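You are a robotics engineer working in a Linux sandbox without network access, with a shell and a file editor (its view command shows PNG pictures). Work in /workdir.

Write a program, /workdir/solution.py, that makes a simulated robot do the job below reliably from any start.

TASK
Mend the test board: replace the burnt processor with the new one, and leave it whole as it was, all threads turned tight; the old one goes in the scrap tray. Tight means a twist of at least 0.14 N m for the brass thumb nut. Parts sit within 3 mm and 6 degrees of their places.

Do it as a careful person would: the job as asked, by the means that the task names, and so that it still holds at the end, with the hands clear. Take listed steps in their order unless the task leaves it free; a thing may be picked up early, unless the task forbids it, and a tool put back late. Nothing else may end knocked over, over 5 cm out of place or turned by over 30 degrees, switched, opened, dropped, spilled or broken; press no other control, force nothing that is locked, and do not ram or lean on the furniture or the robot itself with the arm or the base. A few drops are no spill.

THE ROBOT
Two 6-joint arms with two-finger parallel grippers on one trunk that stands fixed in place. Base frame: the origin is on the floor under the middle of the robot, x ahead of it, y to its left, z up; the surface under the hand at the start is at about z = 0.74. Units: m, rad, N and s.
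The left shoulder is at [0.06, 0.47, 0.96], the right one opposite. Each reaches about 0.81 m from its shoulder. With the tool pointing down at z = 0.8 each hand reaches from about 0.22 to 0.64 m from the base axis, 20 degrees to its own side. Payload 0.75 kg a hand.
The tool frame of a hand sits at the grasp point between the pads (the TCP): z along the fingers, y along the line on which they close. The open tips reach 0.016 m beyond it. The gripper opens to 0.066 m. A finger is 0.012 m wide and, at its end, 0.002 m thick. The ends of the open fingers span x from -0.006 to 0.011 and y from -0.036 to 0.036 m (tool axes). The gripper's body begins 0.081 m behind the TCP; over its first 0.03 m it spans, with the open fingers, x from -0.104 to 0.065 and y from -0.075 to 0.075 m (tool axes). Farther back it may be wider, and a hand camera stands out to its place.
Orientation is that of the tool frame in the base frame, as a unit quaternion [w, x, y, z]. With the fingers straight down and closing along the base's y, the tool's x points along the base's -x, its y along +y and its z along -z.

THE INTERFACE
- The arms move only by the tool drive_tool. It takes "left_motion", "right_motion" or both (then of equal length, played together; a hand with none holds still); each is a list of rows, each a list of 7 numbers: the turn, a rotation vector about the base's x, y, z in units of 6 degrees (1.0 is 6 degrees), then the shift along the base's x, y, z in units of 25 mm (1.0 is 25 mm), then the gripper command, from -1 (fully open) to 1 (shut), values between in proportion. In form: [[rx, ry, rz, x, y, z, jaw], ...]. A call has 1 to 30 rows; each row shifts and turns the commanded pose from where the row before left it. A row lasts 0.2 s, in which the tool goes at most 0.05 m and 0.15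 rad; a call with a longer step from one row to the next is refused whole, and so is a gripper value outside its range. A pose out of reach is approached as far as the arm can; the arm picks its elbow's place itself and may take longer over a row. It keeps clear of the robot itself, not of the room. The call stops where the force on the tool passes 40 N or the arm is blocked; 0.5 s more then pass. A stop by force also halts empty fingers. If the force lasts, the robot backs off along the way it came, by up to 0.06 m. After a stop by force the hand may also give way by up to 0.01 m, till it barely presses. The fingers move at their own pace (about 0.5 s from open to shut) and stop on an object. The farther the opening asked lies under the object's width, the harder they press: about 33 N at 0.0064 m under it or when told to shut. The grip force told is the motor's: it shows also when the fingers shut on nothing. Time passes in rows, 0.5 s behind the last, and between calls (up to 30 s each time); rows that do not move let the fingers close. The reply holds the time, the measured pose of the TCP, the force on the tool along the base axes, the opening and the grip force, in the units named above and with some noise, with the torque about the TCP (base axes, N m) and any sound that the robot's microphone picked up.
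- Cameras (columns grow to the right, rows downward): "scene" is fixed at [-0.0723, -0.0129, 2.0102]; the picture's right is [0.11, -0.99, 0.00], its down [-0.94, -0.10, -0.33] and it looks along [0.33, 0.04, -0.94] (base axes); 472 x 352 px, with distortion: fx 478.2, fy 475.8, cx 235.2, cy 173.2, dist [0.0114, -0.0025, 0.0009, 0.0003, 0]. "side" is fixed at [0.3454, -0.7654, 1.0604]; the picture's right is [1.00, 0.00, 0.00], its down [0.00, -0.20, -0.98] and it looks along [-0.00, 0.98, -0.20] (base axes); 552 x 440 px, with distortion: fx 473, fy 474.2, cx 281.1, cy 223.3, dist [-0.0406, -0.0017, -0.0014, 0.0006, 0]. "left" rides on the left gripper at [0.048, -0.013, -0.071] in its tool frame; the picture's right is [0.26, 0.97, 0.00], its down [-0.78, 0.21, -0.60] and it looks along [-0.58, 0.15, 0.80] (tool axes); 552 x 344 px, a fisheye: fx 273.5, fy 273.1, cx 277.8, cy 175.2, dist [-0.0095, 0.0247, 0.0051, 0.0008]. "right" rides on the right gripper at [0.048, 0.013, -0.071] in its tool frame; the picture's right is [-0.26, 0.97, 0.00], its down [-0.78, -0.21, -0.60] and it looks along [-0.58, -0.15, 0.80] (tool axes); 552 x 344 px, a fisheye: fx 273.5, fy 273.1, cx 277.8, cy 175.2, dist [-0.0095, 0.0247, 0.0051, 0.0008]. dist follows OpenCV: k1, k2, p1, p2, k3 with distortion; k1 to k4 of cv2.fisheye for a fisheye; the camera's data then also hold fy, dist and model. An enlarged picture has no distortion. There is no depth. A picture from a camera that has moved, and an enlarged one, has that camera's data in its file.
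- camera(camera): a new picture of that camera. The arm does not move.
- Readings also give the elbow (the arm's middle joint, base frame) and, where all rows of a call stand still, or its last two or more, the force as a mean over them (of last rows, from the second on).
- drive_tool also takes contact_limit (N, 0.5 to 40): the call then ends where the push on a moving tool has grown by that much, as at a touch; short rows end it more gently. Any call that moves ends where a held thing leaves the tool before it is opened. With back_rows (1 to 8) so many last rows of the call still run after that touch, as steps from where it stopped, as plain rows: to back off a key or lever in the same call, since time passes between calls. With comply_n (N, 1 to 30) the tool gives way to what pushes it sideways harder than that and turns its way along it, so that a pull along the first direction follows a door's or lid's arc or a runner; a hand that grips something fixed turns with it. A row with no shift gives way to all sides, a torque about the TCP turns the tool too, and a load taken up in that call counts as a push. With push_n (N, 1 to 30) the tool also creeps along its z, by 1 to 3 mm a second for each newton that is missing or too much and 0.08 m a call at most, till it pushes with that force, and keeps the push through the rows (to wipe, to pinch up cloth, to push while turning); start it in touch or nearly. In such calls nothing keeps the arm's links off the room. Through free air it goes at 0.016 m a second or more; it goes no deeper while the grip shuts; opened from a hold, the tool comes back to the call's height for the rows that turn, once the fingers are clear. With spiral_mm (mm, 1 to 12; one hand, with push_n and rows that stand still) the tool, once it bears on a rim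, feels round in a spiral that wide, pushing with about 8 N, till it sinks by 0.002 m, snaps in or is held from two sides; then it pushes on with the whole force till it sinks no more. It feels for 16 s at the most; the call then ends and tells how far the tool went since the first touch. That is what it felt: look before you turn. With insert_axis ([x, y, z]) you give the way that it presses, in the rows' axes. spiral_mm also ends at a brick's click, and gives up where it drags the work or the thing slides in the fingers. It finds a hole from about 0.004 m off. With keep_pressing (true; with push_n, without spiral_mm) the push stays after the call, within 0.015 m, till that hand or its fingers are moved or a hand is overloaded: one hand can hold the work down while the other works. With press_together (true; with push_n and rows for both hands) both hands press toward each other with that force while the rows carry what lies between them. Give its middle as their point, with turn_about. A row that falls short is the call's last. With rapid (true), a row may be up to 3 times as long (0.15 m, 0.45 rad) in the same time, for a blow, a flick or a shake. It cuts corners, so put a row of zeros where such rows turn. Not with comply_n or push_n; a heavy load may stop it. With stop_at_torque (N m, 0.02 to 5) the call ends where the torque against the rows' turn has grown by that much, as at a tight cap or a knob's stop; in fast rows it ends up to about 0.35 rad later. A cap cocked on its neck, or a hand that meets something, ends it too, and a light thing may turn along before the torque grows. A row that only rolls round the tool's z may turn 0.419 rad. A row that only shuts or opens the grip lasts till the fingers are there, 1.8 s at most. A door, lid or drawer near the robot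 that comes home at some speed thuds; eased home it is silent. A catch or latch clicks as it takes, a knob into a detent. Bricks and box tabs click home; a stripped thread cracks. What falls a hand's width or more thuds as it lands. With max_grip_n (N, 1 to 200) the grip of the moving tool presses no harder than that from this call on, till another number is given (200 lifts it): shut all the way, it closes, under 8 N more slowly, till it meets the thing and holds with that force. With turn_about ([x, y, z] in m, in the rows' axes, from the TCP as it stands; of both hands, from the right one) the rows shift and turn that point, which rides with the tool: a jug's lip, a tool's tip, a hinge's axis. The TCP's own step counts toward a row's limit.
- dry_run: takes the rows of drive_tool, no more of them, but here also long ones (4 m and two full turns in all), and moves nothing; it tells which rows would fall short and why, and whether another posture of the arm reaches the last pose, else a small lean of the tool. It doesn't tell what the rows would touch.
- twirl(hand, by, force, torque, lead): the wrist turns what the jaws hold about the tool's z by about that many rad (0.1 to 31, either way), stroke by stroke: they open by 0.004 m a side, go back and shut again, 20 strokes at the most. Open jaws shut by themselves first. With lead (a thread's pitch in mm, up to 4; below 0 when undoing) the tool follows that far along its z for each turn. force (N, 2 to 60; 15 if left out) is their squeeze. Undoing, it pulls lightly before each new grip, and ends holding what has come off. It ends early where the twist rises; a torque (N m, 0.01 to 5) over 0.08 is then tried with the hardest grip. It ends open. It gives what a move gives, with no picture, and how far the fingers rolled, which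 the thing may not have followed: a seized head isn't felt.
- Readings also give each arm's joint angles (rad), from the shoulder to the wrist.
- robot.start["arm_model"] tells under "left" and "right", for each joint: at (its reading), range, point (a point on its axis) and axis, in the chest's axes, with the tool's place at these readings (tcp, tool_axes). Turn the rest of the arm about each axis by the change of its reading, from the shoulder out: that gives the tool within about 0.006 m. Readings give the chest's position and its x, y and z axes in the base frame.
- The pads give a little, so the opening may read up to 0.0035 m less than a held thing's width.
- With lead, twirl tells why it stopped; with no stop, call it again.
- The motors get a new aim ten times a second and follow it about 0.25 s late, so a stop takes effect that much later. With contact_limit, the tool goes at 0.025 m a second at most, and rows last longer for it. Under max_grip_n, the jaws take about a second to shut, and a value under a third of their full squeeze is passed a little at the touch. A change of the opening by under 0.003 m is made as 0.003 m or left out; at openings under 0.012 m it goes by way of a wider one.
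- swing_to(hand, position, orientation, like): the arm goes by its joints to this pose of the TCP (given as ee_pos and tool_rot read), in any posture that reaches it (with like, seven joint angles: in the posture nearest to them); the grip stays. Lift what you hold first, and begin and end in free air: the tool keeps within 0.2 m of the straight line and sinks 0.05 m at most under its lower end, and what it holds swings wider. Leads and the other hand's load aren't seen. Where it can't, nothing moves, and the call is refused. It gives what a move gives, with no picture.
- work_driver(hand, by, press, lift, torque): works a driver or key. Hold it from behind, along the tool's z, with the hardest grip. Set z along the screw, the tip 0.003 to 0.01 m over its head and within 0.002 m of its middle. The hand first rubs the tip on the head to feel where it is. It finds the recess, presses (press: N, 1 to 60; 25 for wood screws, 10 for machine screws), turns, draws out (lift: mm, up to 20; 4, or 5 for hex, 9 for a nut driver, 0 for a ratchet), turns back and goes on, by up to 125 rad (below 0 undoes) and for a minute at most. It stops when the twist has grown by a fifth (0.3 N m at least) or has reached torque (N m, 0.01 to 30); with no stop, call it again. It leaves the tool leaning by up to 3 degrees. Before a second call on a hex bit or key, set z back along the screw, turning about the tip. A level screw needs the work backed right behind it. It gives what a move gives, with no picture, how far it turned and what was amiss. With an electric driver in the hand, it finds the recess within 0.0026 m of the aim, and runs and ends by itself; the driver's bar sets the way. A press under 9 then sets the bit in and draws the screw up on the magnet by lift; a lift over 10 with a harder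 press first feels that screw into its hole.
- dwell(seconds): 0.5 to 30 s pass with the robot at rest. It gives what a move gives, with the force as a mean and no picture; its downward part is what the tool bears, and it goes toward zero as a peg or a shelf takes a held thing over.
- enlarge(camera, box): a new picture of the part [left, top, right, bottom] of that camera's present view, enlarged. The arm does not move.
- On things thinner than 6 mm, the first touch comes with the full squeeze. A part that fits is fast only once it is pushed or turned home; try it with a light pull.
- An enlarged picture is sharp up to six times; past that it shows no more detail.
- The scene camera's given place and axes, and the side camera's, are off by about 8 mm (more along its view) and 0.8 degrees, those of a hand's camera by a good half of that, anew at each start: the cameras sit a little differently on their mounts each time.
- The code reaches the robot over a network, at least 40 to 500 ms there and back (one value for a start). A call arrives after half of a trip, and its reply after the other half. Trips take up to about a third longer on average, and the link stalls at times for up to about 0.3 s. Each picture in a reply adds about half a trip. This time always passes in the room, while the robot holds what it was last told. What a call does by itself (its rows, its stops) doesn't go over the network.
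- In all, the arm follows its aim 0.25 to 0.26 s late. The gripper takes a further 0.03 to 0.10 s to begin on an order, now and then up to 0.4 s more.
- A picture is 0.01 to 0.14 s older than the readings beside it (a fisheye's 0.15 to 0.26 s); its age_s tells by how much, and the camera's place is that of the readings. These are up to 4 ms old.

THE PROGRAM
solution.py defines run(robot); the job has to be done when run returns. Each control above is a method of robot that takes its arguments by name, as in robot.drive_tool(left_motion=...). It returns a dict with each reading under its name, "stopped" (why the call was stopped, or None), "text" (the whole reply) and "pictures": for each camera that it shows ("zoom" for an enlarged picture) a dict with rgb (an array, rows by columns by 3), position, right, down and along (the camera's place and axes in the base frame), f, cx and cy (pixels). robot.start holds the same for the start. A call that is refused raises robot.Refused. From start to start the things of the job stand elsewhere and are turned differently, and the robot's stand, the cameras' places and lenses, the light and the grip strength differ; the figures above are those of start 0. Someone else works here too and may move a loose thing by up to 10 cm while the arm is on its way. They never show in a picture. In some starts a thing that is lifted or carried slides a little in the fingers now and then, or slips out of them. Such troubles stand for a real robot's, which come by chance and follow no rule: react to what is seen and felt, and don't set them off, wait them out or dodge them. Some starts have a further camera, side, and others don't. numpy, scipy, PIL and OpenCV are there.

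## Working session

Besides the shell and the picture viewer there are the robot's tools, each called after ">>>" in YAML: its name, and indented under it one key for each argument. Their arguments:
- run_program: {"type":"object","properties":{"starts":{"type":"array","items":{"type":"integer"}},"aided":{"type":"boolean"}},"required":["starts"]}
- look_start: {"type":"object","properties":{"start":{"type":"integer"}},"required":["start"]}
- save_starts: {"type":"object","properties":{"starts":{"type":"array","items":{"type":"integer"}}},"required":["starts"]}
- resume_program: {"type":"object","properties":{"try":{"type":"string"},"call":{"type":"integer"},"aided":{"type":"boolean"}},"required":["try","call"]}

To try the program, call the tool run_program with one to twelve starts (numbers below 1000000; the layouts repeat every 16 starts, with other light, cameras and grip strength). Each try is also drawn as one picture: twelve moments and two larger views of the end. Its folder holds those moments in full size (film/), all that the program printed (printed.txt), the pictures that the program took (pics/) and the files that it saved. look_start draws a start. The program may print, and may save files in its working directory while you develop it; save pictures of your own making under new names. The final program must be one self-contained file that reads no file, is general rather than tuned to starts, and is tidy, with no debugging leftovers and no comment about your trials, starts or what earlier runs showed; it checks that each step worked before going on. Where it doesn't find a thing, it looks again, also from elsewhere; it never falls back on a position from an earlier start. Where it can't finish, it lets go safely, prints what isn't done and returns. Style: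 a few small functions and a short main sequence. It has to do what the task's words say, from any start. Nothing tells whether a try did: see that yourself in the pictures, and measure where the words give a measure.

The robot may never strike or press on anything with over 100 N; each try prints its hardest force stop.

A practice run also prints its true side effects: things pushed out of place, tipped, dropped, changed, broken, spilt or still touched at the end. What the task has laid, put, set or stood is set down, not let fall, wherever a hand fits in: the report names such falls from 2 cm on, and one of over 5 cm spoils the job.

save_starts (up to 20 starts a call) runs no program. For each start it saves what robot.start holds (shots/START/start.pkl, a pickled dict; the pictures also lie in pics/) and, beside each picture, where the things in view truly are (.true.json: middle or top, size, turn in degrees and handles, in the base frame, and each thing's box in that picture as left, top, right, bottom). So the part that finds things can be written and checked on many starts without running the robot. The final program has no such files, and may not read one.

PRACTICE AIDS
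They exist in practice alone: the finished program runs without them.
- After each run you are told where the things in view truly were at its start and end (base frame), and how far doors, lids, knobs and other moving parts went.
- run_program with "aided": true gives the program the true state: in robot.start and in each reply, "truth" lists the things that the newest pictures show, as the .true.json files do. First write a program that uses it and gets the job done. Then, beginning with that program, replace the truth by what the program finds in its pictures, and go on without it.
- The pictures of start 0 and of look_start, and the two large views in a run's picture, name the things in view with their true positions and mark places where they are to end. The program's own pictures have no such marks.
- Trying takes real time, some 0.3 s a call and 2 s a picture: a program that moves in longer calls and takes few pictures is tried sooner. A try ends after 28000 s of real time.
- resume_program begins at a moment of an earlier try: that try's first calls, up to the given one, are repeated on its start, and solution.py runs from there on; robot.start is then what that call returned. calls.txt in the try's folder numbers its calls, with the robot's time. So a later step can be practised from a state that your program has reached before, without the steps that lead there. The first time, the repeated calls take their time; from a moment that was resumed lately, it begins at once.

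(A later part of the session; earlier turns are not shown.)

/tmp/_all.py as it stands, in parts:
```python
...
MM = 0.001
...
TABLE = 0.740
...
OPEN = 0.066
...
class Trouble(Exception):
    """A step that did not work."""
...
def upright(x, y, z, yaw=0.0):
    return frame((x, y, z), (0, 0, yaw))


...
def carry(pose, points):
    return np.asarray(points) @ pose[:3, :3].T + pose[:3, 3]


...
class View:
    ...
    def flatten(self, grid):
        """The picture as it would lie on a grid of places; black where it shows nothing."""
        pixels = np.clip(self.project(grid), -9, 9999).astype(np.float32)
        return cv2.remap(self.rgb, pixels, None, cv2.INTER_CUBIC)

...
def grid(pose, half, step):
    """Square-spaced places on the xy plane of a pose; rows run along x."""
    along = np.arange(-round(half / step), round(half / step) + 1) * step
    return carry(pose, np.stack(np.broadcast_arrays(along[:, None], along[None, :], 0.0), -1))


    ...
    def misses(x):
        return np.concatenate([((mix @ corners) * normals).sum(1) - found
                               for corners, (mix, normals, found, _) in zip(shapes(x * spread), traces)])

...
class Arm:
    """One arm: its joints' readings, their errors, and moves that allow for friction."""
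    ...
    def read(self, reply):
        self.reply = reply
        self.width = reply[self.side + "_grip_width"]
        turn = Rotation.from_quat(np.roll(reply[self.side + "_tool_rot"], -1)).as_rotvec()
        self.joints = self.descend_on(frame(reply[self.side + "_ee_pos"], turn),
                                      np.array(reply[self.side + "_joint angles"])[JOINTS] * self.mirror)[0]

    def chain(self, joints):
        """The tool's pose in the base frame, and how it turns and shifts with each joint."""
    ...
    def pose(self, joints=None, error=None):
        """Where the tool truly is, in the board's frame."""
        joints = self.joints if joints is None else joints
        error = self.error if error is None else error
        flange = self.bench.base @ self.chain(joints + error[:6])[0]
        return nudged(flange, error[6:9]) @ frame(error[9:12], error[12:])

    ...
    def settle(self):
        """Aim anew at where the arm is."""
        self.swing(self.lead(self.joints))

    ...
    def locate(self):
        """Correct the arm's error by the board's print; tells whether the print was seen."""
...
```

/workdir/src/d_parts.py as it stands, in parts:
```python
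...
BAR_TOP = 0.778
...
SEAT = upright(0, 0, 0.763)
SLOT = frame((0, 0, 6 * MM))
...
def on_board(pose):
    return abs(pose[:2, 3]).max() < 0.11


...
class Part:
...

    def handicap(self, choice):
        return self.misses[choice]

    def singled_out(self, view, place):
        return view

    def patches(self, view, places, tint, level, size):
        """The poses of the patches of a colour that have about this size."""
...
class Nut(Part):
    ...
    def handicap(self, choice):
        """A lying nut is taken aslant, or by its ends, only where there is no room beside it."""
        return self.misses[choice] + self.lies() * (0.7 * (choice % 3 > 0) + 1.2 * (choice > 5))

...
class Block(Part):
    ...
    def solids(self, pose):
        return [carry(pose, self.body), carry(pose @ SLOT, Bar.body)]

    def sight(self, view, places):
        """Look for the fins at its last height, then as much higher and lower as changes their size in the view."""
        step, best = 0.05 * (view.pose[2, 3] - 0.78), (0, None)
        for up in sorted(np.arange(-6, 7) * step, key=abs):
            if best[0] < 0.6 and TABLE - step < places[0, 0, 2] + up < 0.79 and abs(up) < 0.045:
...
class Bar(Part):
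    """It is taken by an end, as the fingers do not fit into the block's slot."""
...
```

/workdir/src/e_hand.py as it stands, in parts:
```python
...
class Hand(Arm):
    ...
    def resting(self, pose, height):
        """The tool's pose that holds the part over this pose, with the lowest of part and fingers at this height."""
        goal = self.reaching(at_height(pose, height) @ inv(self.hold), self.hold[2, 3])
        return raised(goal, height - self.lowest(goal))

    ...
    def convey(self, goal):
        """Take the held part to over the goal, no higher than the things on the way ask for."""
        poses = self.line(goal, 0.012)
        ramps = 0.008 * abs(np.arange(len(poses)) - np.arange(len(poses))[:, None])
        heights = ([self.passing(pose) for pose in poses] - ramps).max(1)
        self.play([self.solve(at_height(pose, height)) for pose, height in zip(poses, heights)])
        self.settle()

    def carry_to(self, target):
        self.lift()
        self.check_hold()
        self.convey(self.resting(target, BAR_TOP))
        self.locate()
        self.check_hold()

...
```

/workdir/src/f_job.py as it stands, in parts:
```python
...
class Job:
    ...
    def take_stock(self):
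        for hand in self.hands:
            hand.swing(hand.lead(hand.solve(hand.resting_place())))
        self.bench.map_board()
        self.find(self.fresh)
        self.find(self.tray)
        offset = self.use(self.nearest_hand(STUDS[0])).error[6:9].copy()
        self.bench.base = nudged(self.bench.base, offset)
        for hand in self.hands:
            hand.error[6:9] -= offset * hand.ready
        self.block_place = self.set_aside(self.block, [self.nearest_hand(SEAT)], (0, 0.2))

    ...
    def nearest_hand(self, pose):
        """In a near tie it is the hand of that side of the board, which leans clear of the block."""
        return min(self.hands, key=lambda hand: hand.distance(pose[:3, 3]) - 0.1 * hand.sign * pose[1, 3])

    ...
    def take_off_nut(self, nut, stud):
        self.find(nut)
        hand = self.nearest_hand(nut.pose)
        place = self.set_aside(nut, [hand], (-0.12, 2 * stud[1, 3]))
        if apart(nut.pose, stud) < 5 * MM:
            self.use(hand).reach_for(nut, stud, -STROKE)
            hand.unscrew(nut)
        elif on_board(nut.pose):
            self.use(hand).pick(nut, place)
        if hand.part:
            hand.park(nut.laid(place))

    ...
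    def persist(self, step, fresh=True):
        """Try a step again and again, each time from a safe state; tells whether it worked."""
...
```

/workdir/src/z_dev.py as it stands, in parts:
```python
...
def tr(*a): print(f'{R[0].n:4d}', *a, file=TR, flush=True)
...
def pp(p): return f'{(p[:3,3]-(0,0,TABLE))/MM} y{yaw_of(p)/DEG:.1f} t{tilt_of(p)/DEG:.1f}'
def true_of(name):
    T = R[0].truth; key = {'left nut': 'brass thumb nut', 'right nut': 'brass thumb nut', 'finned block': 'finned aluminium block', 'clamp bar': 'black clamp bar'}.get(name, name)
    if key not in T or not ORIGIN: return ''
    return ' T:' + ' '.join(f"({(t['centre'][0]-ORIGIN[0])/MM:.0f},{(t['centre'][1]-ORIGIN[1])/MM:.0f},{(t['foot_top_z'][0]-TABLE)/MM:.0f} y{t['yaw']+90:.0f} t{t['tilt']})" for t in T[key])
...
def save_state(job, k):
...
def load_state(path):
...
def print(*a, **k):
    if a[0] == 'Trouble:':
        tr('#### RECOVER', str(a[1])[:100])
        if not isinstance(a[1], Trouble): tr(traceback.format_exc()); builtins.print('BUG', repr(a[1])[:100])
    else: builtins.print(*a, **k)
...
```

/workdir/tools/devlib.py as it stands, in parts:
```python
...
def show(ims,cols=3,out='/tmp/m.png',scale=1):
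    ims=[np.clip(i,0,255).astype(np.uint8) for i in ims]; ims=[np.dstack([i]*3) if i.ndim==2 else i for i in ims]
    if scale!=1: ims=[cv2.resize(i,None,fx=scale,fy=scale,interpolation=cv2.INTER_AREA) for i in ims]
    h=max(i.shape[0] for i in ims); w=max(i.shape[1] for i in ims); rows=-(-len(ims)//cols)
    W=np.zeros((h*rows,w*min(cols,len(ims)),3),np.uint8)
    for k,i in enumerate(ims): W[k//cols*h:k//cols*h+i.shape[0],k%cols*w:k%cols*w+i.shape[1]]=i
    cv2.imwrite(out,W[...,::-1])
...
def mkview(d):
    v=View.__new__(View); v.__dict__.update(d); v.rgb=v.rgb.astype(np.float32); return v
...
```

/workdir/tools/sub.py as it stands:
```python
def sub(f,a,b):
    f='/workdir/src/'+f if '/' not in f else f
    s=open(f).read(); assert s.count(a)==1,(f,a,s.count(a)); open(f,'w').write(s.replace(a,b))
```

```bash
cd /workdir && cat src/z_dev.py exp/full.py exp/drops.py tools/build.sh tools/s.sh tools/e.sh; cat tools/devlib.py | head -120; cat /tmp/bardata.py
```

```text
# ======== DEV ONLY
import pickle, time, traceback, functools
np.set_printoptions(precision=1, suppress=True, linewidth=200)
LOG = []; TR = open('trace.txt', 'w'); VIEWS = []; R = [None]
def tr(*a): print(f'{R[0].n:4d}', *a, file=TR, flush=True)
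class Spy:
    def __init__(s, robot):
        s._r = robot; s.start = robot.start; s.Refused = robot.Refused; s.n = 0; s.truth = {}; R[0] = s; s.note(robot.start)
    def note(s, r):
        for i, t in enumerate(r.get('truth') or []):
            if 'centre' in t: s.truth.setdefault(t['name'], []); s.truth[t['name']] = [u for u in r['truth'] if u['name'] == t['name']]
    def __getattr__(s, name):
        def call(**kw):
            r = getattr(s._r, name)(**kw); s.n += 1; s.note(r)
            extra = [f'{k}={v}' for k, v in r.items() if k not in ('text', 'truth', 'pictures', 'time', 'taken', 'stopped') and not k.startswith(('left_', 'right_', 'chest', 'left joints', 'right joints')) and 'times' not in k and not k.startswith(('stops so', 'stopped in'))]
            if r.get('stopped') or extra: tr(f'   !! [{name}] {str(r.get("stopped"))[:90]}', *extra)
            LOG.append((s.n, name, kw, {k: v for k, v in r.items() if k != 'pictures'}))
            return r
        return call
def pp(p): return f'{(p[:3,3]-(0,0,TABLE))/MM} y{yaw_of(p)/DEG:.1f} t{tilt_of(p)/DEG:.1f}'
def true_of(name):
    T = R[0].truth; key = {'left nut': 'brass thumb nut', 'right nut': 'brass thumb nut', 'finned block': 'finned aluminium block', 'clamp bar': 'black clamp bar'}.get(name, name)
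    if key not in T or not ORIGIN: return ''
    return ' T:' + ' '.join(f"({(t['centre'][0]-ORIGIN[0])/MM:.0f},{(t['centre'][1]-ORIGIN[1])/MM:.0f},{(t['foot_top_z'][0]-TABLE)/MM:.0f} y{t['yaw']+90:.0f} t{t['tilt']})" for t in T[key])
ORIGIN = []
def wrap(cls, name, after):
    f = getattr(cls, name)
    @functools.wraps(f)
    def g(self, *a, **k):
        try: r = f(self, *a, **k)
        except Trouble as t: tr(f'   xx {name}: {t}'); raise
        txt = after(self, r, *a, **k)
        if txt: tr(f'{name}:', txt)
        return r
    setattr(cls, name, g)
def st(h): return f'{h.side[0]} {pp(h.pose())} F{np.array(h.reply[h.side + "_force"])} w{h.width/MM:.1f} g{h.reply[h.side + "_grasp_force"]}'
def _fit(s, r, view, pose, *a):
    VIEWS.append(dict(n=R[0].n, name=s.name, view={**view.__dict__, 'rgb': view.rgb.clip(0, 255).astype(np.uint8)}, guess=pose, args=a, pose=r[0], match=r[1]))
    return f'{s.name} {pp(r[0])} d{gap(r[0], pose)[3:]/MM} m{r[1]:.2f}' + true_of(s.name)
wrap(Part, 'fit', _fit)
wrap(Arm, 'locate', lambda s, r: None if r else 'FAILED')
_trim = Arm.trim
def trim(s, goal, *a):
    n = R[0].n; g = s.pose(s.solve(goal)); _trim(s, goal, *a)
    if R[0].n - n > 6: tr(f'trim: {R[0].n - n} calls, miss {gap(s.pose(), g)[3:]/MM}')
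Arm.trim = trim
wrap(Arm, 'calibrate', lambda s, r: f'{s.side} {s.error[:6]/DEG} {s.error[6:12]/MM}')
wrap(Arm, 'roll', lambda s, r, *a, **k: f'q{s.joints[5]:.2f} lag {(s.joints[5]-s.aim[5])*1000:.0f} T{s.reply[s.side + "_torque"][2]} z{(s.pose()[2,3]-TABLE)/MM:.1f} w{s.width/MM:.1f}' if s.opening == 0 else None)
wrap(Hand, 'lower', lambda s, r, goal, *a: st(s) + f' off {gap(s.pose(), goal)[3:]/MM}')
wrap(Arm, 'drive', lambda s, r, *a, **k: SINK and SINK.append((s.pose()[:3, 3] - at_height(SINK[0], s.pose()[2, 3], WAY[0])[:3, 3] * (1, 1, 0) - SINK[0][:3, 3] * (0, 0, 1)) / MM)); WAY = [UP]
SINK = []; _sink = Arm.sink
def sink(s, goal, *a):
    WAY[0] = a[0] if a else UP; SINK[:] = [goal]; _sink(s, goal, *a); tr('sink:', *[f'{p[0]:.1f},{p[1]:.1f},{p[2]:.1f}' for p in SINK[1:]], f'F{s.reply[s.side + "_force"][2]}'); SINK[:] = []
Arm.sink = sink
wrap(Hand, 'close_on', lambda s, r, *a: st(s))
wrap(Hand, 'comes_off', lambda s, r, n: f'{r} ' + st(s))
wrap(Hand, 'check_hold', lambda s, r: f'{s.hold[:3,3]/MM} tilt {s.hold[:2,2]/DEG}')
wrap(Job, 'find', lambda s, r, p: f'{p.name} {pp(p.pose)}' + true_of(p.name))
wrap(Job, 'set_aside', lambda s, r, p, *a: f'{p.name} {pp(r)}')
wrap(Job, 'turning_place', lambda s, r, *a: f'{r[0].side} {pp(r[1])}')
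wrap(Hand, 'regrip', lambda s, r, n, a: f'z{(n.pose[2,3]-TABLE)/MM:.2f}')
def save_state(job, k):
    import copy
    def strip(o): return {k: v for k, v in o.__dict__.items() if k != 'robot'}
    class P(pickle.Pickler):
        def persistent_id(s, o): return 'robot' if o is R[0] else None
        def reducer_override(s, o):
            if type(o).__name__ in CLASSES: return (dict, ((('__c', type(o).__name__),),), None, None, iter(o.__dict__.items()))
            return NotImplemented
    P(open(f's{k}.pkl', 'wb')).dump(dict(job=job, origin=list(ORIGIN), n=R[0].n))
CLASSES = ('Job', 'Hand', 'Bench', 'View', 'Nut', 'Block', 'Chip', 'Tray', 'Bar')
def load_state(path):
    class U(pickle.Unpickler):
        def persistent_load(s, i): return R[0]
    d = U(open(path, 'rb')).load(); made = {}
    def build(o):
        if isinstance(o, list): return [build(v) for v in o]
        if isinstance(o, dict) and '__c' in o:
            if id(o) not in made:
                c = globals()[o['__c']]; made[id(o)] = x = c.__new__(c); x.__dict__.update({k: build(v) for k, v in o.items() if k != '__c'})
            return made[id(o)]
        return o
    ORIGIN[:] = d['origin']; R[0].n = d['n']; job = build(d['job']); fresh = Job.__new__(Job); job.robot = R[0]
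    for h in job.hands:
        if not hasattr(h, 'mirror'): h.mirror = m = np.array([h.sign, 1, 1, h.sign, 1, h.sign]); h.zero = h.zero * m; h.axes = h.axes * m[:, None]; h.joints = h.joints * m; h.aim = h.aim * m; h.last_seen = h.last_seen * m; h.error[:6] *= m
    job.bench.parts = [*job.nuts, job.block, job.burnt, job.fresh, job.tray]
    for p in job.bench.parts: p.misses = Counter()
    if not hasattr(job, 'bar'): job.bar = Bar('clamp bar', SEAT @ SLOT); job.spare = None
    return job
def side_look(bench, p, half=0.05, start=0):
    v = View(pickle.load(open('/workdir/shots/%d/start.pkl' % start, 'rb'))['pictures']['side']); v.pose = bench.base @ v.pose
    R[0].enlarge(camera='side', box=v.box_round(np.array(p) + cuboid(2*half, 0, -half*.8, half*.8)))
import builtins
def print(*a, **k):
    if a[0] == 'Trouble:':
        tr('#### RECOVER', str(a[1])[:100])
        if not isinstance(a[1], Trouble): tr(traceback.format_exc()); builtins.print('BUG', repr(a[1])[:100])
    else: builtins.print(*a, **k)
real_run = run
def run(robot):
    robot = Spy(robot)
    if 'finned aluminium block' in robot.truth and robot.start['time'] < 1: ORIGIN[:] = robot.truth['finned aluminium block'][0]['centre']
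    try: experiment(robot)
    except Exception as e: tr(traceback.format_exc()); print('FAILED', repr(e)[:200])
    finally: pickle.dump(LOG, open('log.pkl', 'wb')); pickle.dump(VIEWS, open('views.pkl', 'wb'))
RESUME = None
def experiment(robot):
    job, first = (load_state(RESUME[0]), RESUME[1]) if RESUME else (Job(robot), 0)
    for k, (_, step) in list(enumerate(job.steps()))[first:]:
        if k: save_state(job, k)
        tr(f'==== step {k}')
        if not job.persist(step): return print('FAILED at', k)
    print('DONE')
RESUME = None
RATE = {'processor': 0.7, 'nut': 0.45, 'block': 0.6}
SPAN = {'processor': 0.30, 'nut': 0.20, 'block': 0.28}
MOST = 1
import random
PLAN = {}
_drive = Arm.drive
def drive(s, aims):
    part = getattr(s, 'part', None)
    if part and s.opening == 0:
        key, kind = (STEP[0], part.name), part.name.split()[-1]
        if key not in PLAN: PLAN[key] = [RND.uniform(0, SPAN[kind]) for _ in range(MOST) if RND.random() < RATE.get(kind, 0)]
        at = s.chain(s.aim)[0]
        for i, aim in enumerate(aims):
            if not PLAN[key]: break
            p = s.chain(aim)[0]; PLAN[key][0] -= norm((p - at)[:3, 3]); at = p
            if PLAN[key][0] < 0:
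                PLAN[key].pop(0)
                if i: _drive(s, aims[:i])
                was = s.pose() @ s.hold
                s.opening = min(s.width + 0.006, OPEN); _drive(s, aims[i:i + 2]); s.robot.dwell(seconds=1.0); s.opening = 0; _drive(s, [s.aim])
                tr(f'#### DROP {part.name} from {pp(was)} w{s.width/MM:.0f}', true_of(part.name), true_of('clamp bar') if kind == 'block' else '')
                s.settle(); raise Trouble('test drop')
    return _drive(s, aims)
Arm.drive = drive
STEP = [0]; LAST = 9
def experiment(robot):
    global RND
    RND = random.Random(int(robot.start['left_ee_pos'][0] * 1e4) + int(robot.start['right_force'][0] * 10))
    job, first = (load_state(RESUME[0]), RESUME[1]) if RESUME else (Job(robot), 0)
    for k, (_, step) in list(enumerate(job.steps()))[first:LAST]:
        if k: save_state(job, k)
        tr(f'==== step {k}'); STEP[0] = k
        if not job.persist(step): return print('FAILED at', k)
    print('DONE')
#!/bin/bash
# build.sh [exp file [run step]]
cd /workdir; cat src/[a-y]_*.py > solution.py
if [ -n "$1" ]; then cat src/z_dev.py "$1" >> solution.py; fi
if [ -n "$2" ]; then echo "RESUME = ('/workdir/runs/$2/s$3.pkl', $3)" >> solution.py; grep "==== step $3" runs/$2/trace.txt; fi
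python3 -m py_compile solution.py
#!/bin/bash
# s.sh run: steps and troubles of each start
for r in /workdir/runs/$1*; do echo "== ${r##*/}"; grep "====\|RECOVER" $r/trace.txt | cut -c1-75 | tr '\n' ';' | sed 's/==== step/s/g; s/#### RECOVER/!/g; s/  */ /g'; echo; done
#!/bin/bash
# e.sh run: drops and troubles
for r in /workdir/runs/$1*; do echo "== ${r##*/}"; grep "====\|####" $r/trace.txt | sed 's/#### //; s/RECOVER/!/; s/processor//; s/  */ /g; s/==== step/s/; s/\[ /[/; s/\.[0-9]*//g; s/DROP/D/; s/the //g' | grep -v "! test drop" | cut -c1-${2:-130} | awk '/ s [0-9]+$/{s=$3; next} {k=$0; sub(/^ *[0-9]+ /,"",k); if (k==last) {printf "+"; next}; last=k; printf "\ns%s%s", s, $0}'; echo; done
import glob,pickle,json,os
_src=''.join(open(f).read() for f in sorted(glob.glob('/workdir/src/[a-y]_*.py')))
exec(compile(_src,'/tmp/_all.py','exec')); open('/tmp/_all.py','w').write(_src)
np.set_printoptions(precision=2,suppress=True,linewidth=200)
def show(ims,cols=3,out='/tmp/m.png',scale=1):
    ims=[np.clip(i,0,255).astype(np.uint8) for i in ims]; ims=[np.dstack([i]*3) if i.ndim==2 else i for i in ims]
    if scale!=1: ims=[cv2.resize(i,None,fx=scale,fy=scale,interpolation=cv2.INTER_AREA) for i in ims]
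    h=max(i.shape[0] for i in ims); w=max(i.shape[1] for i in ims); rows=-(-len(ims)//cols)
    W=np.zeros((h*rows,w*min(cols,len(ims)),3),np.uint8)
    for k,i in enumerate(ims): W[k//cols*h:k//cols*h+i.shape[0],k%cols*w:k%cols*w+i.shape[1]]=i
    cv2.imwrite(out,W[...,::-1])
from PIL import Image
def pic(path):
    j=json.load(open(path.replace('.png','.json'))); j['rgb']=np.array(Image.open(path).convert('RGB')); return j
def state(path):
    d=pickle.load(open(path,'rb')); bench=Bench.__new__(Bench); bench.__dict__.update(d['bench']); arms={}
    for s in ('left','right'):
        a=Arm.__new__(Arm); a.__dict__.update(d[s]); a.bench=bench; arms[s]=a
    return bench,arms,d
def pnp(view,known,start):
    view.pose=start
    for reach in (40,8,3):
        pairs=match_print(view,known,reach)
        if pairs is None: return None
        P=view.pose
        f=least_squares(lambda x: softened((view.project(pairs[0],nudged(P,x[3:],x[:3]))-pairs[1]).ravel(),.5),np.zeros(6),x_scale=.01)
        view.pose=nudged(P,f.x[3:],f.x[:3])
    return view.pose,len(pairs[0]),np.sqrt((f.fun**2).mean())
def mkview(d):
    v=View.__new__(View); v.__dict__.update(d); v.rgb=v.rgb.astype(np.float32); return v
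def data(pat,tag):
    out=[]
    for f in sorted(glob.glob(f'/workdir/runs/{pat}/data.pkl')):
        d=pickle.load(open(f,'rb'))
        for e in d['D']:
            if e['tag']==tag: e['view']=mkview(e['view']); e['run']=f.split('/')[-2]; e['start_truth']=d['truth']; out.append(e)
    return out
class _Rob: pass
def load_job(path):
    class U(pickle.Unpickler):
        def persistent_load(s, i): return None
    d = U(open(path, 'rb')).load(); made = {}
    def build(o):
        if isinstance(o, list): return [build(v) for v in o]
        if isinstance(o, dict) and '__c' in o:
            if id(o) not in made:
                c = globals()[o['__c']]; made[id(o)] = x = c.__new__(c); x.__dict__.update({k: build(v) for k, v in o.items() if k != '__c'})
            return made[id(o)]
        return o
    job = build(d["job"]); job.bench.parts = [*job.nuts, job.block, job.burnt, job.fresh, job.tray]
    for p in job.bench.parts: p.misses = Counter()
    return job
def scene_view(job, path):
    v = View(pic(path)); v.pose = job.bench.shift @ v.pose; return v
class Done(BaseException): pass
class Replay:
    """Returns a run's logged replies in order."""
    class Refused(Exception): pass
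    def __init__(s, run, n, until=1e9):
        s.log = pickle.load(open(f'/workdir/runs/{run}/log.pkl', 'rb')); s.until = until
        files = [f for f in sorted(glob.glob(f'/workdir/runs/{run}/pics/*.png'), key=lambda f: int(f.split('/')[-1].split('_')[0])) if '/000_' not in f]
        shots = [e[0] for e in s.log if e[1] in ('camera', 'enlarge')]
        s.files = dict(zip(shots, files[-len(shots):])); s.by = {e[0]: e for e in s.log}; s.n = n
    def __getattr__(s, name):
        def call(**kw):
            s.n += 1
            if s.n > s.until or s.n not in s.by: raise Done()
            n, was, _, r = s.by[s.n]; assert was == name, (n, was, name)
            if n in s.files: r = dict(r, pictures={'zoom' if name == 'enlarge' else kw['camera']: pic(s.files[n])})
            return r
        return call
def replay(run, step, until):
    class U(pickle.Unpickler):
        def persistent_load(s, i): return None
    n = U(open(f'/workdir/runs/{run}/s{step}.pkl', 'rb')).load()['n']
    job = load_job(f'/workdir/runs/{run}/s{step}.pkl'); rob = Replay(run, n, until)
    for o in (job, job.bench, *job.hands): o.robot = rob
    return job, rob
def play_from(job, step):
    try:
        for _, st in job.steps()[step:]: job.persist(st)
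    except Done: pass
exec(open('/workdir/tools/devlib.py').read())
D=[]
for run in sorted(glob.glob('runs/051_start*'))+sorted(glob.glob('runs/050_start*'))+sorted(glob.glob('runs/046_start*')):
    run=run.split('/')[1]; job=load_job(f'runs/{run}/s1.pkl'); r=Replay(run,0)
    class U(pickle.Unpickler):
        def persistent_load(s,i): return None
    O=np.array(U(open(f'runs/{run}/s1.pkl','rb')).load()['origin']); O[2]=0; last=[]
    for n in [n for n in r.files if r.by[n][1]=='enlarge' and r.by[n][2]['camera']=='scene' and n>200]:
        v=View(pic(r.files[n]),job.bench.gain); v.pose=job.bench.shift@v.pose
        if v.focus[0]<700: continue
        ray=v.pose[:3,:3]@np.r_[(np.array(v.rgb.shape[1::-1])/2-v.centre)/v.focus,1]; c=v.pose[:3,3]+ray*(TABLE-v.pose[2,3])/ray[2]
        T=[t for t in r.by[n][3].get('truth',[]) if t['name']=='black clamp bar']
        t=np.array(T[0]['centre'])-O if T else None
        key=np.r_[c[:2],t[:2] if T else (9,9)]
        if any(norm(key-k)<.05 for k in last): continue
        last.append(key); D.append(dict(run=run[4:],n=n,view={**v.__dict__,'rgb':v.rgb.clip(0,255).astype(np.uint8)},c=c,t=t,T=T))
pickle.dump(D,open('/tmp/bars.pkl','wb')); print(len(D))
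```

```bash
cd /workdir && cat > /tmp/bv.py <<'E'
exec(open('/workdir/tools/devlib.py').read())
D=pickle.load(open('/tmp/bars.pkl','rb')); print(len(D))
ims=[]
sel=[d for d in D if d['t'] is not None and norm((d['t']-d['c'])[:2])<.1 and abs(d['t'][:2]).max()>.02]
print(len(sel))
for d in sel[::max(1,len(sel)//12)][:12]:
    v=mkview(d['view']); P=grid(upright(*d['t'][:2],d['t'][2]),0.1,0.7*MM); f=v.flatten(P)
    ims.append(f[::-1,::-1]); print(d['run'],d['n'],d['t'],d['T'][0]['tilt'])
show(ims,4)
E
python3 /tmp/bv.py
```

```text
215
29
start48 882 [-0.    0.17  0.75] 0
start49 529 [0.   0.19 0.75] 0
start50 619 [-0.06  0.23  0.75] 6
start53 430 [-0.01  0.09  0.77] 22
start54 407 [-0.11  0.04  0.76] 17
start58 371 [0.   0.2  0.74] 180
start10 560 [-0.    0.19  0.75] 0
start32 633 [0.   0.19 0.75] 0
start34 478 [0.   0.19 0.75] 0
start36 536 [0.   0.19 0.75] 0
start43 549 [0.   0.2  0.75] 0
start10 692 [-0.01  0.19  0.75] 0
```

View /tmp/m.png

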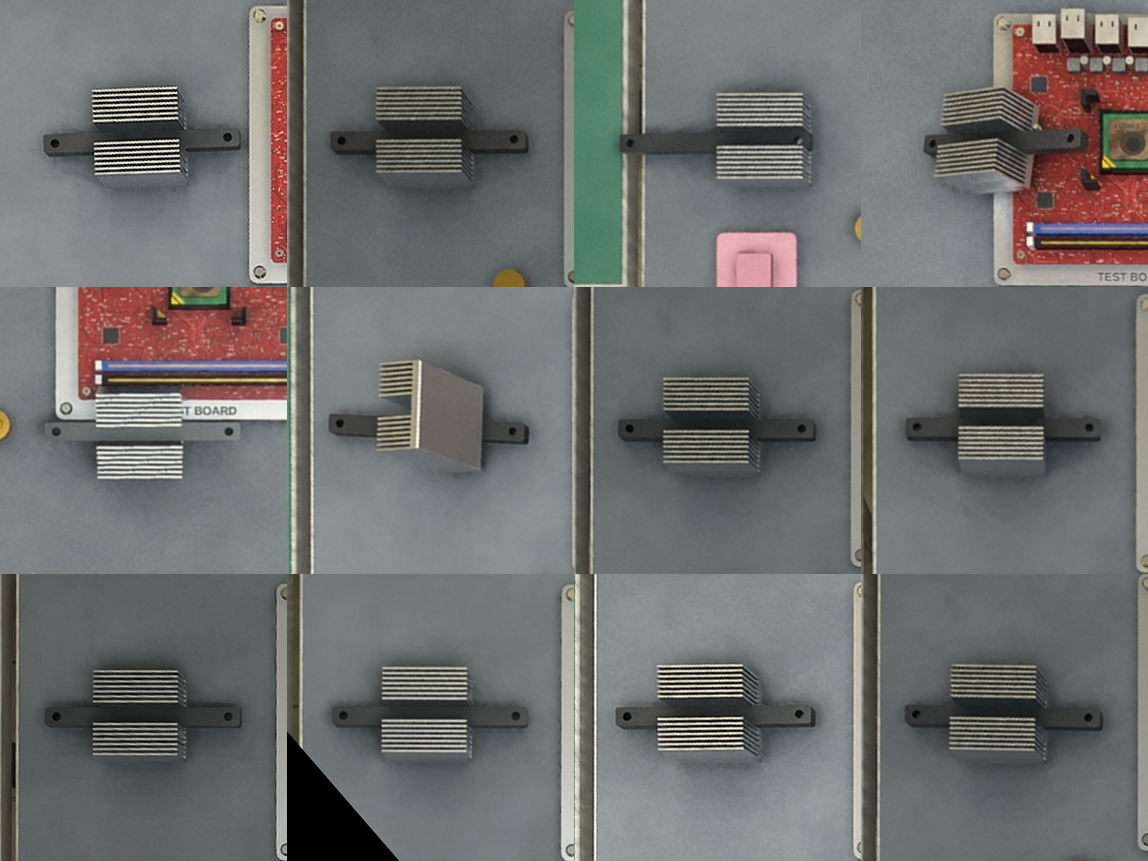

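```bash
cd /workdir && cp -r src bak/src_051b && cat > /tmp/e1.py <<'E'
exec(open('/workdir/tools/sub.py').read())
sub('d_parts.py','''    def handicap(self, choice):
        return self.misses[choice]

''','''    def handicap(self, choice):
        return self.misses[choice]

    def route(self, target):
        return [target]

''')
sub('d_parts.py','''        return [carry(pose, self.body), carry(pose @ SLOT, Bar.body)]
''','''        return [carry(pose, self.body), carry(pose @ SLOT, Bar.body)]

    def route(self, target):
        """It passes the board's front edge squarely: should it fall and tip there, the bar stays in its slot."""
        return [upright(-0.12, 0, TABLE)] * bool(on_board(self.pose) != on_board(target)) + [target]
''')
sub('e_hand.py','''        self.convey(self.resting(target, BAR_TOP))
        self.locate()
''','''        for place in self.part.route(target):
            self.convey(self.resting(place, BAR_TOP))
        self.locate()
''')
sub('f_job.py','[self.nearest_hand(SEAT)], (0, 0.2))','[self.nearest_hand(SEAT)], (-0.14, 0.04))')
sub('f_job.py','(-0.12, 2 * stud[1, 3]))','(-0.04, 2.25 * stud[1, 3]))')
E
python3 /tmp/e1.py; cat tools/sub.py; cat > exp/blocks.py <<'E'
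RESUME = None
import random
PLAN = []
_drive = Arm.drive
def drive(s, aims):
    part = getattr(s, 'part', None)
    if part and s.opening == 0 and PLAN:
        at = s.chain(s.aim)[0]
        for i, aim in enumerate(aims):
            p = s.chain(aim)[0]; PLAN[0] -= norm((p - at)[:3, 3]); at = p
            if PLAN[0] < 0:
                PLAN.pop(0)
                if i: _drive(s, aims[:i])
                was = s.pose() @ s.hold
                s.opening = min(s.width + 0.008, OPEN); _drive(s, aims[i:i + 2]); s.robot.dwell(seconds=1.0); s.opening = 0; _drive(s, [s.aim])
                tr(f'#### DROP from {pp(was)} w{s.width/MM:.0f}', true_of(part.name), true_of('clamp bar'))
                s.settle(); raise Trouble('test drop')
    return _drive(s, aims)
Arm.drive = drive
def experiment(robot):
    RND = random.Random(int(robot.start['left_ee_pos'][0] * 1e4) + int(robot.start['right_force'][0] * 10))
    job, first = (load_state(RESUME[0]), RESUME[1]) if RESUME else (Job(robot), 0)
    steps = [s for _, s in job.steps()]
    for k, step in list(enumerate(steps[:3] + [steps[3], steps[6]] * 4))[first:]:
        if k: save_state(job, k)
        tr(f'==== step {k}')
        PLAN[:] = [RND.uniform(0.01, 0.21)] if k > 2 else []
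        if not job.persist(step): return print('FAILED at', k)
        if k > 2: tr('#### END', true_of('finned block'), true_of('clamp bar'))
    print('DONE')
E
tools/build.sh exp/blocks.py
```

```text
def sub(f,a,b):
    f='/workdir/src/'+f if '/' not in f else f
    s=open(f).read(); assert s.count(a)==1,(f,a,s.count(a)); open(f,'w').write(s.replace(a,b))
```

>>> run_program:
  starts: [64,65,66,70,77,74]
  aided: true

```text
start 64: the program ran to its end; ended at 2004 s after 1476 calls; force stops 0; side effects: none; picture: runs/052_start64/film.png
truly, at the start (base frame, m): new processor middle [0.267, 0.008, 0.755], turned -86.0 degrees; finned aluminium block middle [0.412, 0.112, 0.78], turned -90.0 degrees; black clamp bar middle [0.412, 0.112, 0.773], turned -90.0 degrees; brass thumb nut middle [0.412, 0.172, 0.788], turned -90.0 degrees; brass thumb nut middle [0.412, 0.052, 0.788], turned -90.0 degrees; rig scrap top [0.437, -0.088, 0.744], turned -90.0 degrees; pink chip rest middle [0.267, 0.008, 0.746], turned -86.0 degrees; scrap tray middle [0.437, -0.088, 0.751], turned -90.0 degrees; pink chip rest middle [0.262, 0.317, 0.746], turned -90.0 degrees; black blower middle [0.267, -0.265, 0.745], turned -98.0 degrees; disk caddy middle [0.387, -0.263, 0.745], turned -87.0 degrees; swab tube middle [0.315, 0.507, 0.781], turned -90.0 degrees; copper heat pipe middle [0.497, -0.358, 0.753], turned -90.0 degrees
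truly, at the end (base frame, m): new processor middle [0.267, 0.008, 0.755], turned -86.0 degrees; finned aluminium block middle [0.412, 0.112, 0.78], turned -90.0 degrees; black clamp bar middle [0.413, 0.112, 0.774], turned -90.0 degrees; brass thumb nut middle [0.372, 0.249, 0.75], turned 58.0 degrees; brass thumb nut middle [0.341, -0.021, 0.75], turned 71.0 degrees; rig scrap top [0.437, -0.088, 0.744], turned -90.0 degrees; pink chip rest middle [0.267, 0.008, 0.746], turned -86.0 degrees; scrap tray middle [0.437, -0.088, 0.751], turned -90.0 degrees; pink chip rest middle [0.262, 0.317, 0.746], turned -90.0 degrees; test board leaflet middle [0.689, 0.059, 0.873], turned -72.0 degrees; blue main board middle [0.327, -0.41, 0.748], turned -88.0 degrees; pink cooler rest middle [0.497, -0.36, 0.748], turned -90.0 degrees; black blower middle [0.267, -0.265, 0.745], turned -98.0 degrees; disk caddy middle [0.387, -0.263, 0.745], turned -87.0 degrees; copper heat pipe middle [0.497, -0.358, 0.753], turned -90.0 degrees; right lid hinge middle [0.597, -0.465, 0.766], turned -85.0 degrees
DONE

start 65: the program ran to its end; ended at 1296 s after 1141 calls; force stops 0; side effects: none; picture: runs/052_start65/film.png
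truly, at the start (base frame, m): new processor middle [0.31, 0.062, 0.755], turned -91.0 degrees; finned aluminium block middle [0.412, 0.212, 0.78], turned -90.0 degrees; black clamp bar middle [0.412, 0.212, 0.773], turned -90.0 degrees; brass thumb nut middle [0.412, 0.272, 0.788], turned -90.0 degrees; brass thumb nut middle [0.412, 0.152, 0.788], turned -90.0 degrees; rig scrap top [0.424, 0.036, 0.744], turned 24.0 degrees; pink chip rest middle [0.31, 0.062, 0.746], turned -91.0 degrees; scrap tray middle [0.424, 0.036, 0.751], turned 24.0 degrees; black blower middle [0.267, -0.165, 0.745], turned -98.0 degrees; pink chip rest middle [0.262, 0.417, 0.746], turned -90.0 degrees; disk caddy middle [0.387, -0.163, 0.745], turned -87.0 degrees; swab tube middle [0.315, 0.607, 0.781], turned -90.0 degrees; copper heat pipe middle [0.497, -0.258, 0.753], turned -90.0 degrees; test board leaflet middle [0.655, 0.116, 0.873], turned -88.0 degrees; blue main board middle [0.327, -0.31, 0.748], turned -88.0 degrees; pink cooler rest middle [0.497, -0.26, 0.748], turned -90.0 degrees
truly, at the end (base frame, m): new processor middle [0.31, 0.062, 0.755], turned -91.0 degrees; finned aluminium block middle [0.412, 0.212, 0.78], turned -90.0 degrees; black clamp bar middle [0.412, 0.202, 0.781], turned -90.0 degrees; brass thumb nut middle [0.373, 0.347, 0.75], turned 63.0 degrees; brass thumb nut middle [0.339, 0.004, 0.75], turned 81.0 degrees; rig scrap top [0.424, 0.036, 0.744], turned 24.0 degrees; scrap tray middle [0.424, 0.036, 0.751], turned 24.0 degrees; pink chip rest middle [0.31, 0.062, 0.746], turned -91.0 degrees; test board leaflet middle [0.655, 0.116, 0.873], turned -88.0 degrees; pink chip rest middle [0.262, 0.417, 0.746], turned -90.0 degrees; blue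 main board middle [0.327, -0.31, 0.748], turned -88.0 degrees; disk caddy middle [0.387, -0.163, 0.745], turned -87.0 degrees; black blower middle [0.267, -0.165, 0.745], turned -98.0 degrees; swab tube middle [0.315, 0.607, 0.781], turned -90.0 degrees; right lid hinge middle [0.597, -0.365, 0.766], turned -85.0 degrees; pink cooler rest middle [0.497, -0.26, 0.748], turned -90.0 degrees
FAILED at 4

start 66: the program ran to its end; ended at 1578 s after 1174 calls; force stops 0; side effects: none; picture: runs/052_start66/film.png
truly, at the start (base frame, m): new processor middle [0.342, 0.041, 0.755], turned -93.0 degrees; finned aluminium block middle [0.462, 0.212, 0.78], turned -90.0 degrees; black clamp bar middle [0.462, 0.212, 0.773], turned -90.0 degrees; brass thumb nut middle [0.462, 0.272, 0.788], turned -90.0 degrees; brass thumb nut middle [0.462, 0.152, 0.788], turned -90.0 degrees; rig scrap top [0.487, 0.012, 0.744], turned -90.0 degrees; pink chip rest middle [0.342, 0.041, 0.746], turned -93.0 degrees; black blower middle [0.317, -0.165, 0.745], turned -98.0 degrees; disk caddy middle [0.437, -0.163, 0.745], turned -87.0 degrees; scrap tray middle [0.487, 0.012, 0.751], turned -90.0 degrees; pink chip rest middle [0.312, 0.417, 0.746], turned -90.0 degrees; copper heat pipe middle [0.547, -0.258, 0.753], turned -90.0 degrees; blue main board middle [0.377, -0.31, 0.748], turned -88.0 degrees; pink cooler rest middle [0.547, -0.26, 0.748], turned -90.0 degrees; swab tube middle [0.365, 0.607, 0.781], turned -90.0 degrees; test board leaflet middle [0.69, 0.195, 0.873], turned -91.0 degrees
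truly, at the end (base frame, m): new processor middle [0.342, 0.041, 0.755], turned -93.0 degrees; finned aluminium block middle [0.462, 0.212, 0.78], turned -90.0 degrees; black clamp bar middle [0.463, 0.212, 0.774], turned -90.0 degrees; brass thumb nut middle [0.423, 0.347, 0.75], turned 71.0 degrees; brass thumb nut middle [0.415, 0.078, 0.75], turned 57.0 degrees; rig scrap top [0.487, 0.012, 0.744], turned -90.0 degrees; scrap tray middle [0.487, 0.012, 0.751], turned -90.0 degrees; test board leaflet middle [0.69, 0.195, 0.873], turned -91.0 degrees; pink chip rest middle [0.342, 0.041, 0.746], turned -93.0 degrees; pink chip rest middle [0.312, 0.417, 0.746], turned -90.0 degrees; blue main board middle [0.377, -0.31, 0.748], turned -88.0 degrees; disk caddy middle [0.437, -0.163, 0.745], turned -87.0 degrees; black blower middle [0.317, -0.165, 0.745], turned -98.0 degrees; swab tube middle [0.365, 0.607, 0.781], turned -90.0 degrees; copper heat pipe middle [0.547, -0.258, 0.753], turned -90.0 degrees; pink cooler rest middle [0.547, -0.26, 0.748], turned -90.0 degrees
DONE

start 70: the program ran to its end; ended at 2100 s after 1512 calls; force stops 0; side effects: none; picture: runs/052_start70/film.png
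truly, at the start (base frame, m): new processor middle [0.311, -0.234, 0.755], turned -104.0 degrees; finned aluminium block middle [0.462, -0.038, 0.78], turned -90.0 degrees; black clamp bar middle [0.462, -0.038, 0.773], turned -90.0 degrees; brass thumb nut middle [0.462, 0.022, 0.788], turned -90.0 degrees; brass thumb nut middle [0.462, -0.098, 0.788], turned -90.0 degrees; rig scrap top [0.457, -0.213, 0.744], turned -103.0 degrees; pink chip rest middle [0.312, 0.167, 0.746], turned -90.0 degrees; disk caddy middle [0.437, -0.413, 0.745], turned -87.0 degrees; scrap tray middle [0.457, -0.213, 0.751], turned -103.0 degrees; copper heat pipe middle [0.547, -0.508, 0.753], turned -90.0 degrees; black blower middle [0.317, -0.415, 0.745], turned -98.0 degrees; pink chip rest middle [0.311, -0.234, 0.746], turned -104.0 degrees; pink cooler rest middle [0.547, -0.51, 0.748], turned -90.0 degrees; swab tube middle [0.365, 0.357, 0.781], turned -90.0 degrees; blue main board middle [0.377, -0.56, 0.748], turned -88.0 degrees; left lid hinge middle [0.647, -0.545, 0.766], turned -95.0 degrees
truly, at the end (base frame, m): new processor middle [0.311, -0.234, 0.755], turned -104.0 degrees; finned aluminium block middle [0.462, -0.038, 0.78], turned -90.0 degrees; black clamp bar middle [0.462, -0.038, 0.774], turned -90.0 degrees; brass thumb nut middle [0.425, 0.097, 0.75], turned 73.0 degrees; brass thumb nut middle [0.389, -0.172, 0.75], turned 71.0 degrees; burnt processor middle [0.462, -0.038, 0.761], turned -90.0 degrees; rig scrap top [0.457, -0.213, 0.744], turned -103.0 degrees; scrap tray middle [0.457, -0.213, 0.751], turned -103.0 degrees; yellow dusting brush middle [0.365, 0.47, 0.785], turned -90.0 degrees; pink chip rest middle [0.311, -0.234, 0.746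], turned -104.0 degrees; blue spray bottle middle [0.365, 0.585, 0.793], turned -90.0 degrees; pink chip rest middle [0.312, 0.167, 0.746], turned -90.0 degrees; orange spray cap middle [0.365, 0.525, 0.752], turned -90.0 degrees; swab tube middle [0.365, 0.357, 0.781], turned -90.0 degrees; test board leaflet middle [0.742, -0.147, 0.873], turned -92.0 degrees; green swab lid middle [0.365, 0.413, 0.748], turned -90.0 degrees
DONE

start 77: the program ran to its end; ended at 2438 s after 1601 calls; force stops 0; side effects: none; picture: runs/052_start77/film.png
truly, at the start (base frame, m): new processor middle [0.278, -0.009, 0.755], turned -59.0 degrees; finned aluminium block middle [0.362, 0.212, 0.78], turned -90.0 degrees; black clamp bar middle [0.362, 0.212, 0.773], turned -90.0 degrees; brass thumb nut middle [0.362, 0.272, 0.788], turned -90.0 degrees; brass thumb nut middle [0.362, 0.152, 0.788], turned -90.0 degrees; rig scrap top [0.387, 0.012, 0.744], turned -90.0 degrees; scrap tray middle [0.387, 0.012, 0.751], turned -90.0 degrees; pink chip rest middle [0.278, -0.009, 0.746], turned -59.0 degrees; disk caddy middle [0.337, -0.163, 0.745], turned -87.0 degrees; test board leaflet middle [0.601, 0.12, 0.873], turned -84.0 degrees; black blower middle [0.217, -0.165, 0.745], turned -98.0 degrees; copper heat pipe middle [0.447, -0.258, 0.753], turned -90.0 degrees; pink cooler rest middle [0.447, -0.26, 0.748], turned -90.0 degrees; pink chip rest middle [0.212, 0.417, 0.746], turned -90.0 degrees; swab tube middle [0.265, 0.607, 0.781], turned -90.0 degrees; blue main board middle [0.277, -0.31, 0.748], turned -88.0 degrees
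truly, at the end (base frame, m): new processor middle [0.278, -0.009, 0.755], turned -59.0 degrees; finned aluminium block middle [0.238, 0.212, 0.759], turned -81.0 degrees; black clamp bar middle [0.323, 0.336, 0.753], turned -81.0 degrees; brass thumb nut middle [0.317, 0.075, 0.75], turned 58.0 degrees; brass thumb nut middle [0.276, 0.077, 0.75], turned 79.0 degrees; burnt processor middle [0.362, 0.212, 0.761], turned -90.0 degrees; rig scrap top [0.387, 0.012, 0.744], turned -90.0 degrees; pink chip rest middle [0.212, 0.417, 0.746], turned -90.0 degrees; pink chip rest middle [0.278, -0.009, 0.746], turned -59.0 degrees; scrap tray middle [0.387, 0.012, 0.751], turned -90.0 degrees; blue main board middle [0.277, -0.31, 0.748], turned -88.0 degrees; test board leaflet middle [0.601, 0.12, 0.873], turned -84.0 degrees; black blower middle [0.217, -0.165, 0.745], turned -98.0 degrees; right lid hinge middle [0.547, -0.365, 0.766], turned -85.0 degrees; swab tube middle [0.265, 0.607, 0.781], turned -90.0 degrees; disk caddy middle [0.337, -0.163, 0.745], turned -87.0 degrees
FAILED at 10

start 74: the program ran to its end; ended at 1402 s after 1410 calls; force stops 0; side effects: none; picture: runs/052_start74/film.png
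truly, at the start (base frame, m): new processor middle [0.315, -0.034, 0.755], turned -96.0 degrees; finned aluminium block middle [0.462, 0.062, 0.78], turned -90.0 degrees; black clamp bar middle [0.462, 0.062, 0.773], turned -90.0 degrees; brass thumb nut middle [0.462, 0.122, 0.788], turned -90.0 degrees; brass thumb nut middle [0.462, 0.002, 0.788], turned -90.0 degrees; rig scrap top [0.487, -0.138, 0.744], turned -90.0 degrees; pink chip rest middle [0.315, -0.034, 0.746], turned -96.0 degrees; scrap tray middle [0.487, -0.138, 0.751], turned -90.0 degrees; black blower middle [0.317, -0.315, 0.745], turned -98.0 degrees; disk caddy middle [0.437, -0.313, 0.745], turned -87.0 degrees; pink chip rest middle [0.312, 0.267, 0.746], turned -90.0 degrees; copper heat pipe middle [0.547, -0.408, 0.753], turned -90.0 degrees; blue main board middle [0.377, -0.46, 0.748], turned -88.0 degrees
truly, at the end (base frame, m): new processor middle [0.315, -0.034, 0.755], turned -96.0 degrees; finned aluminium block middle [0.462, 0.062, 0.78], turned -90.0 degrees; black clamp bar middle [0.461, 0.057, 0.788], turned -90.0 degrees; brass thumb nut middle [0.424, 0.199, 0.75], turned 60.0 degrees; brass thumb nut middle [0.259, -0.075, 0.75], turned 79.0 degrees; rig scrap top [0.487, -0.138, 0.744], turned -90.0 degrees; pink chip rest middle [0.315, -0.034, 0.746], turned -96.0 degrees; scrap tray middle [0.487, -0.138, 0.751], turned -90.0 degrees; test board leaflet middle [0.72, 0.113, 0.873], turned -90.0 degrees; pink chip rest middle [0.312, 0.267, 0.746], turned -90.0 degrees; blue main board middle [0.377, -0.46, 0.748], turned -88.0 degrees; black blower middle [0.317, -0.315, 0.745], turned -98.0 degrees; disk caddy middle [0.437, -0.313, 0.745], turned -87.0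 degrees; pink cooler rest middle [0.547, -0.41, 0.748], turned -90.0 degrees; copper heat pipe middle [0.547, -0.408, 0.753], turned -90.0 degrees; swab tube middle [0.365, 0.457, 0.781], turned -90.0 degrees
FAILED at 6
```

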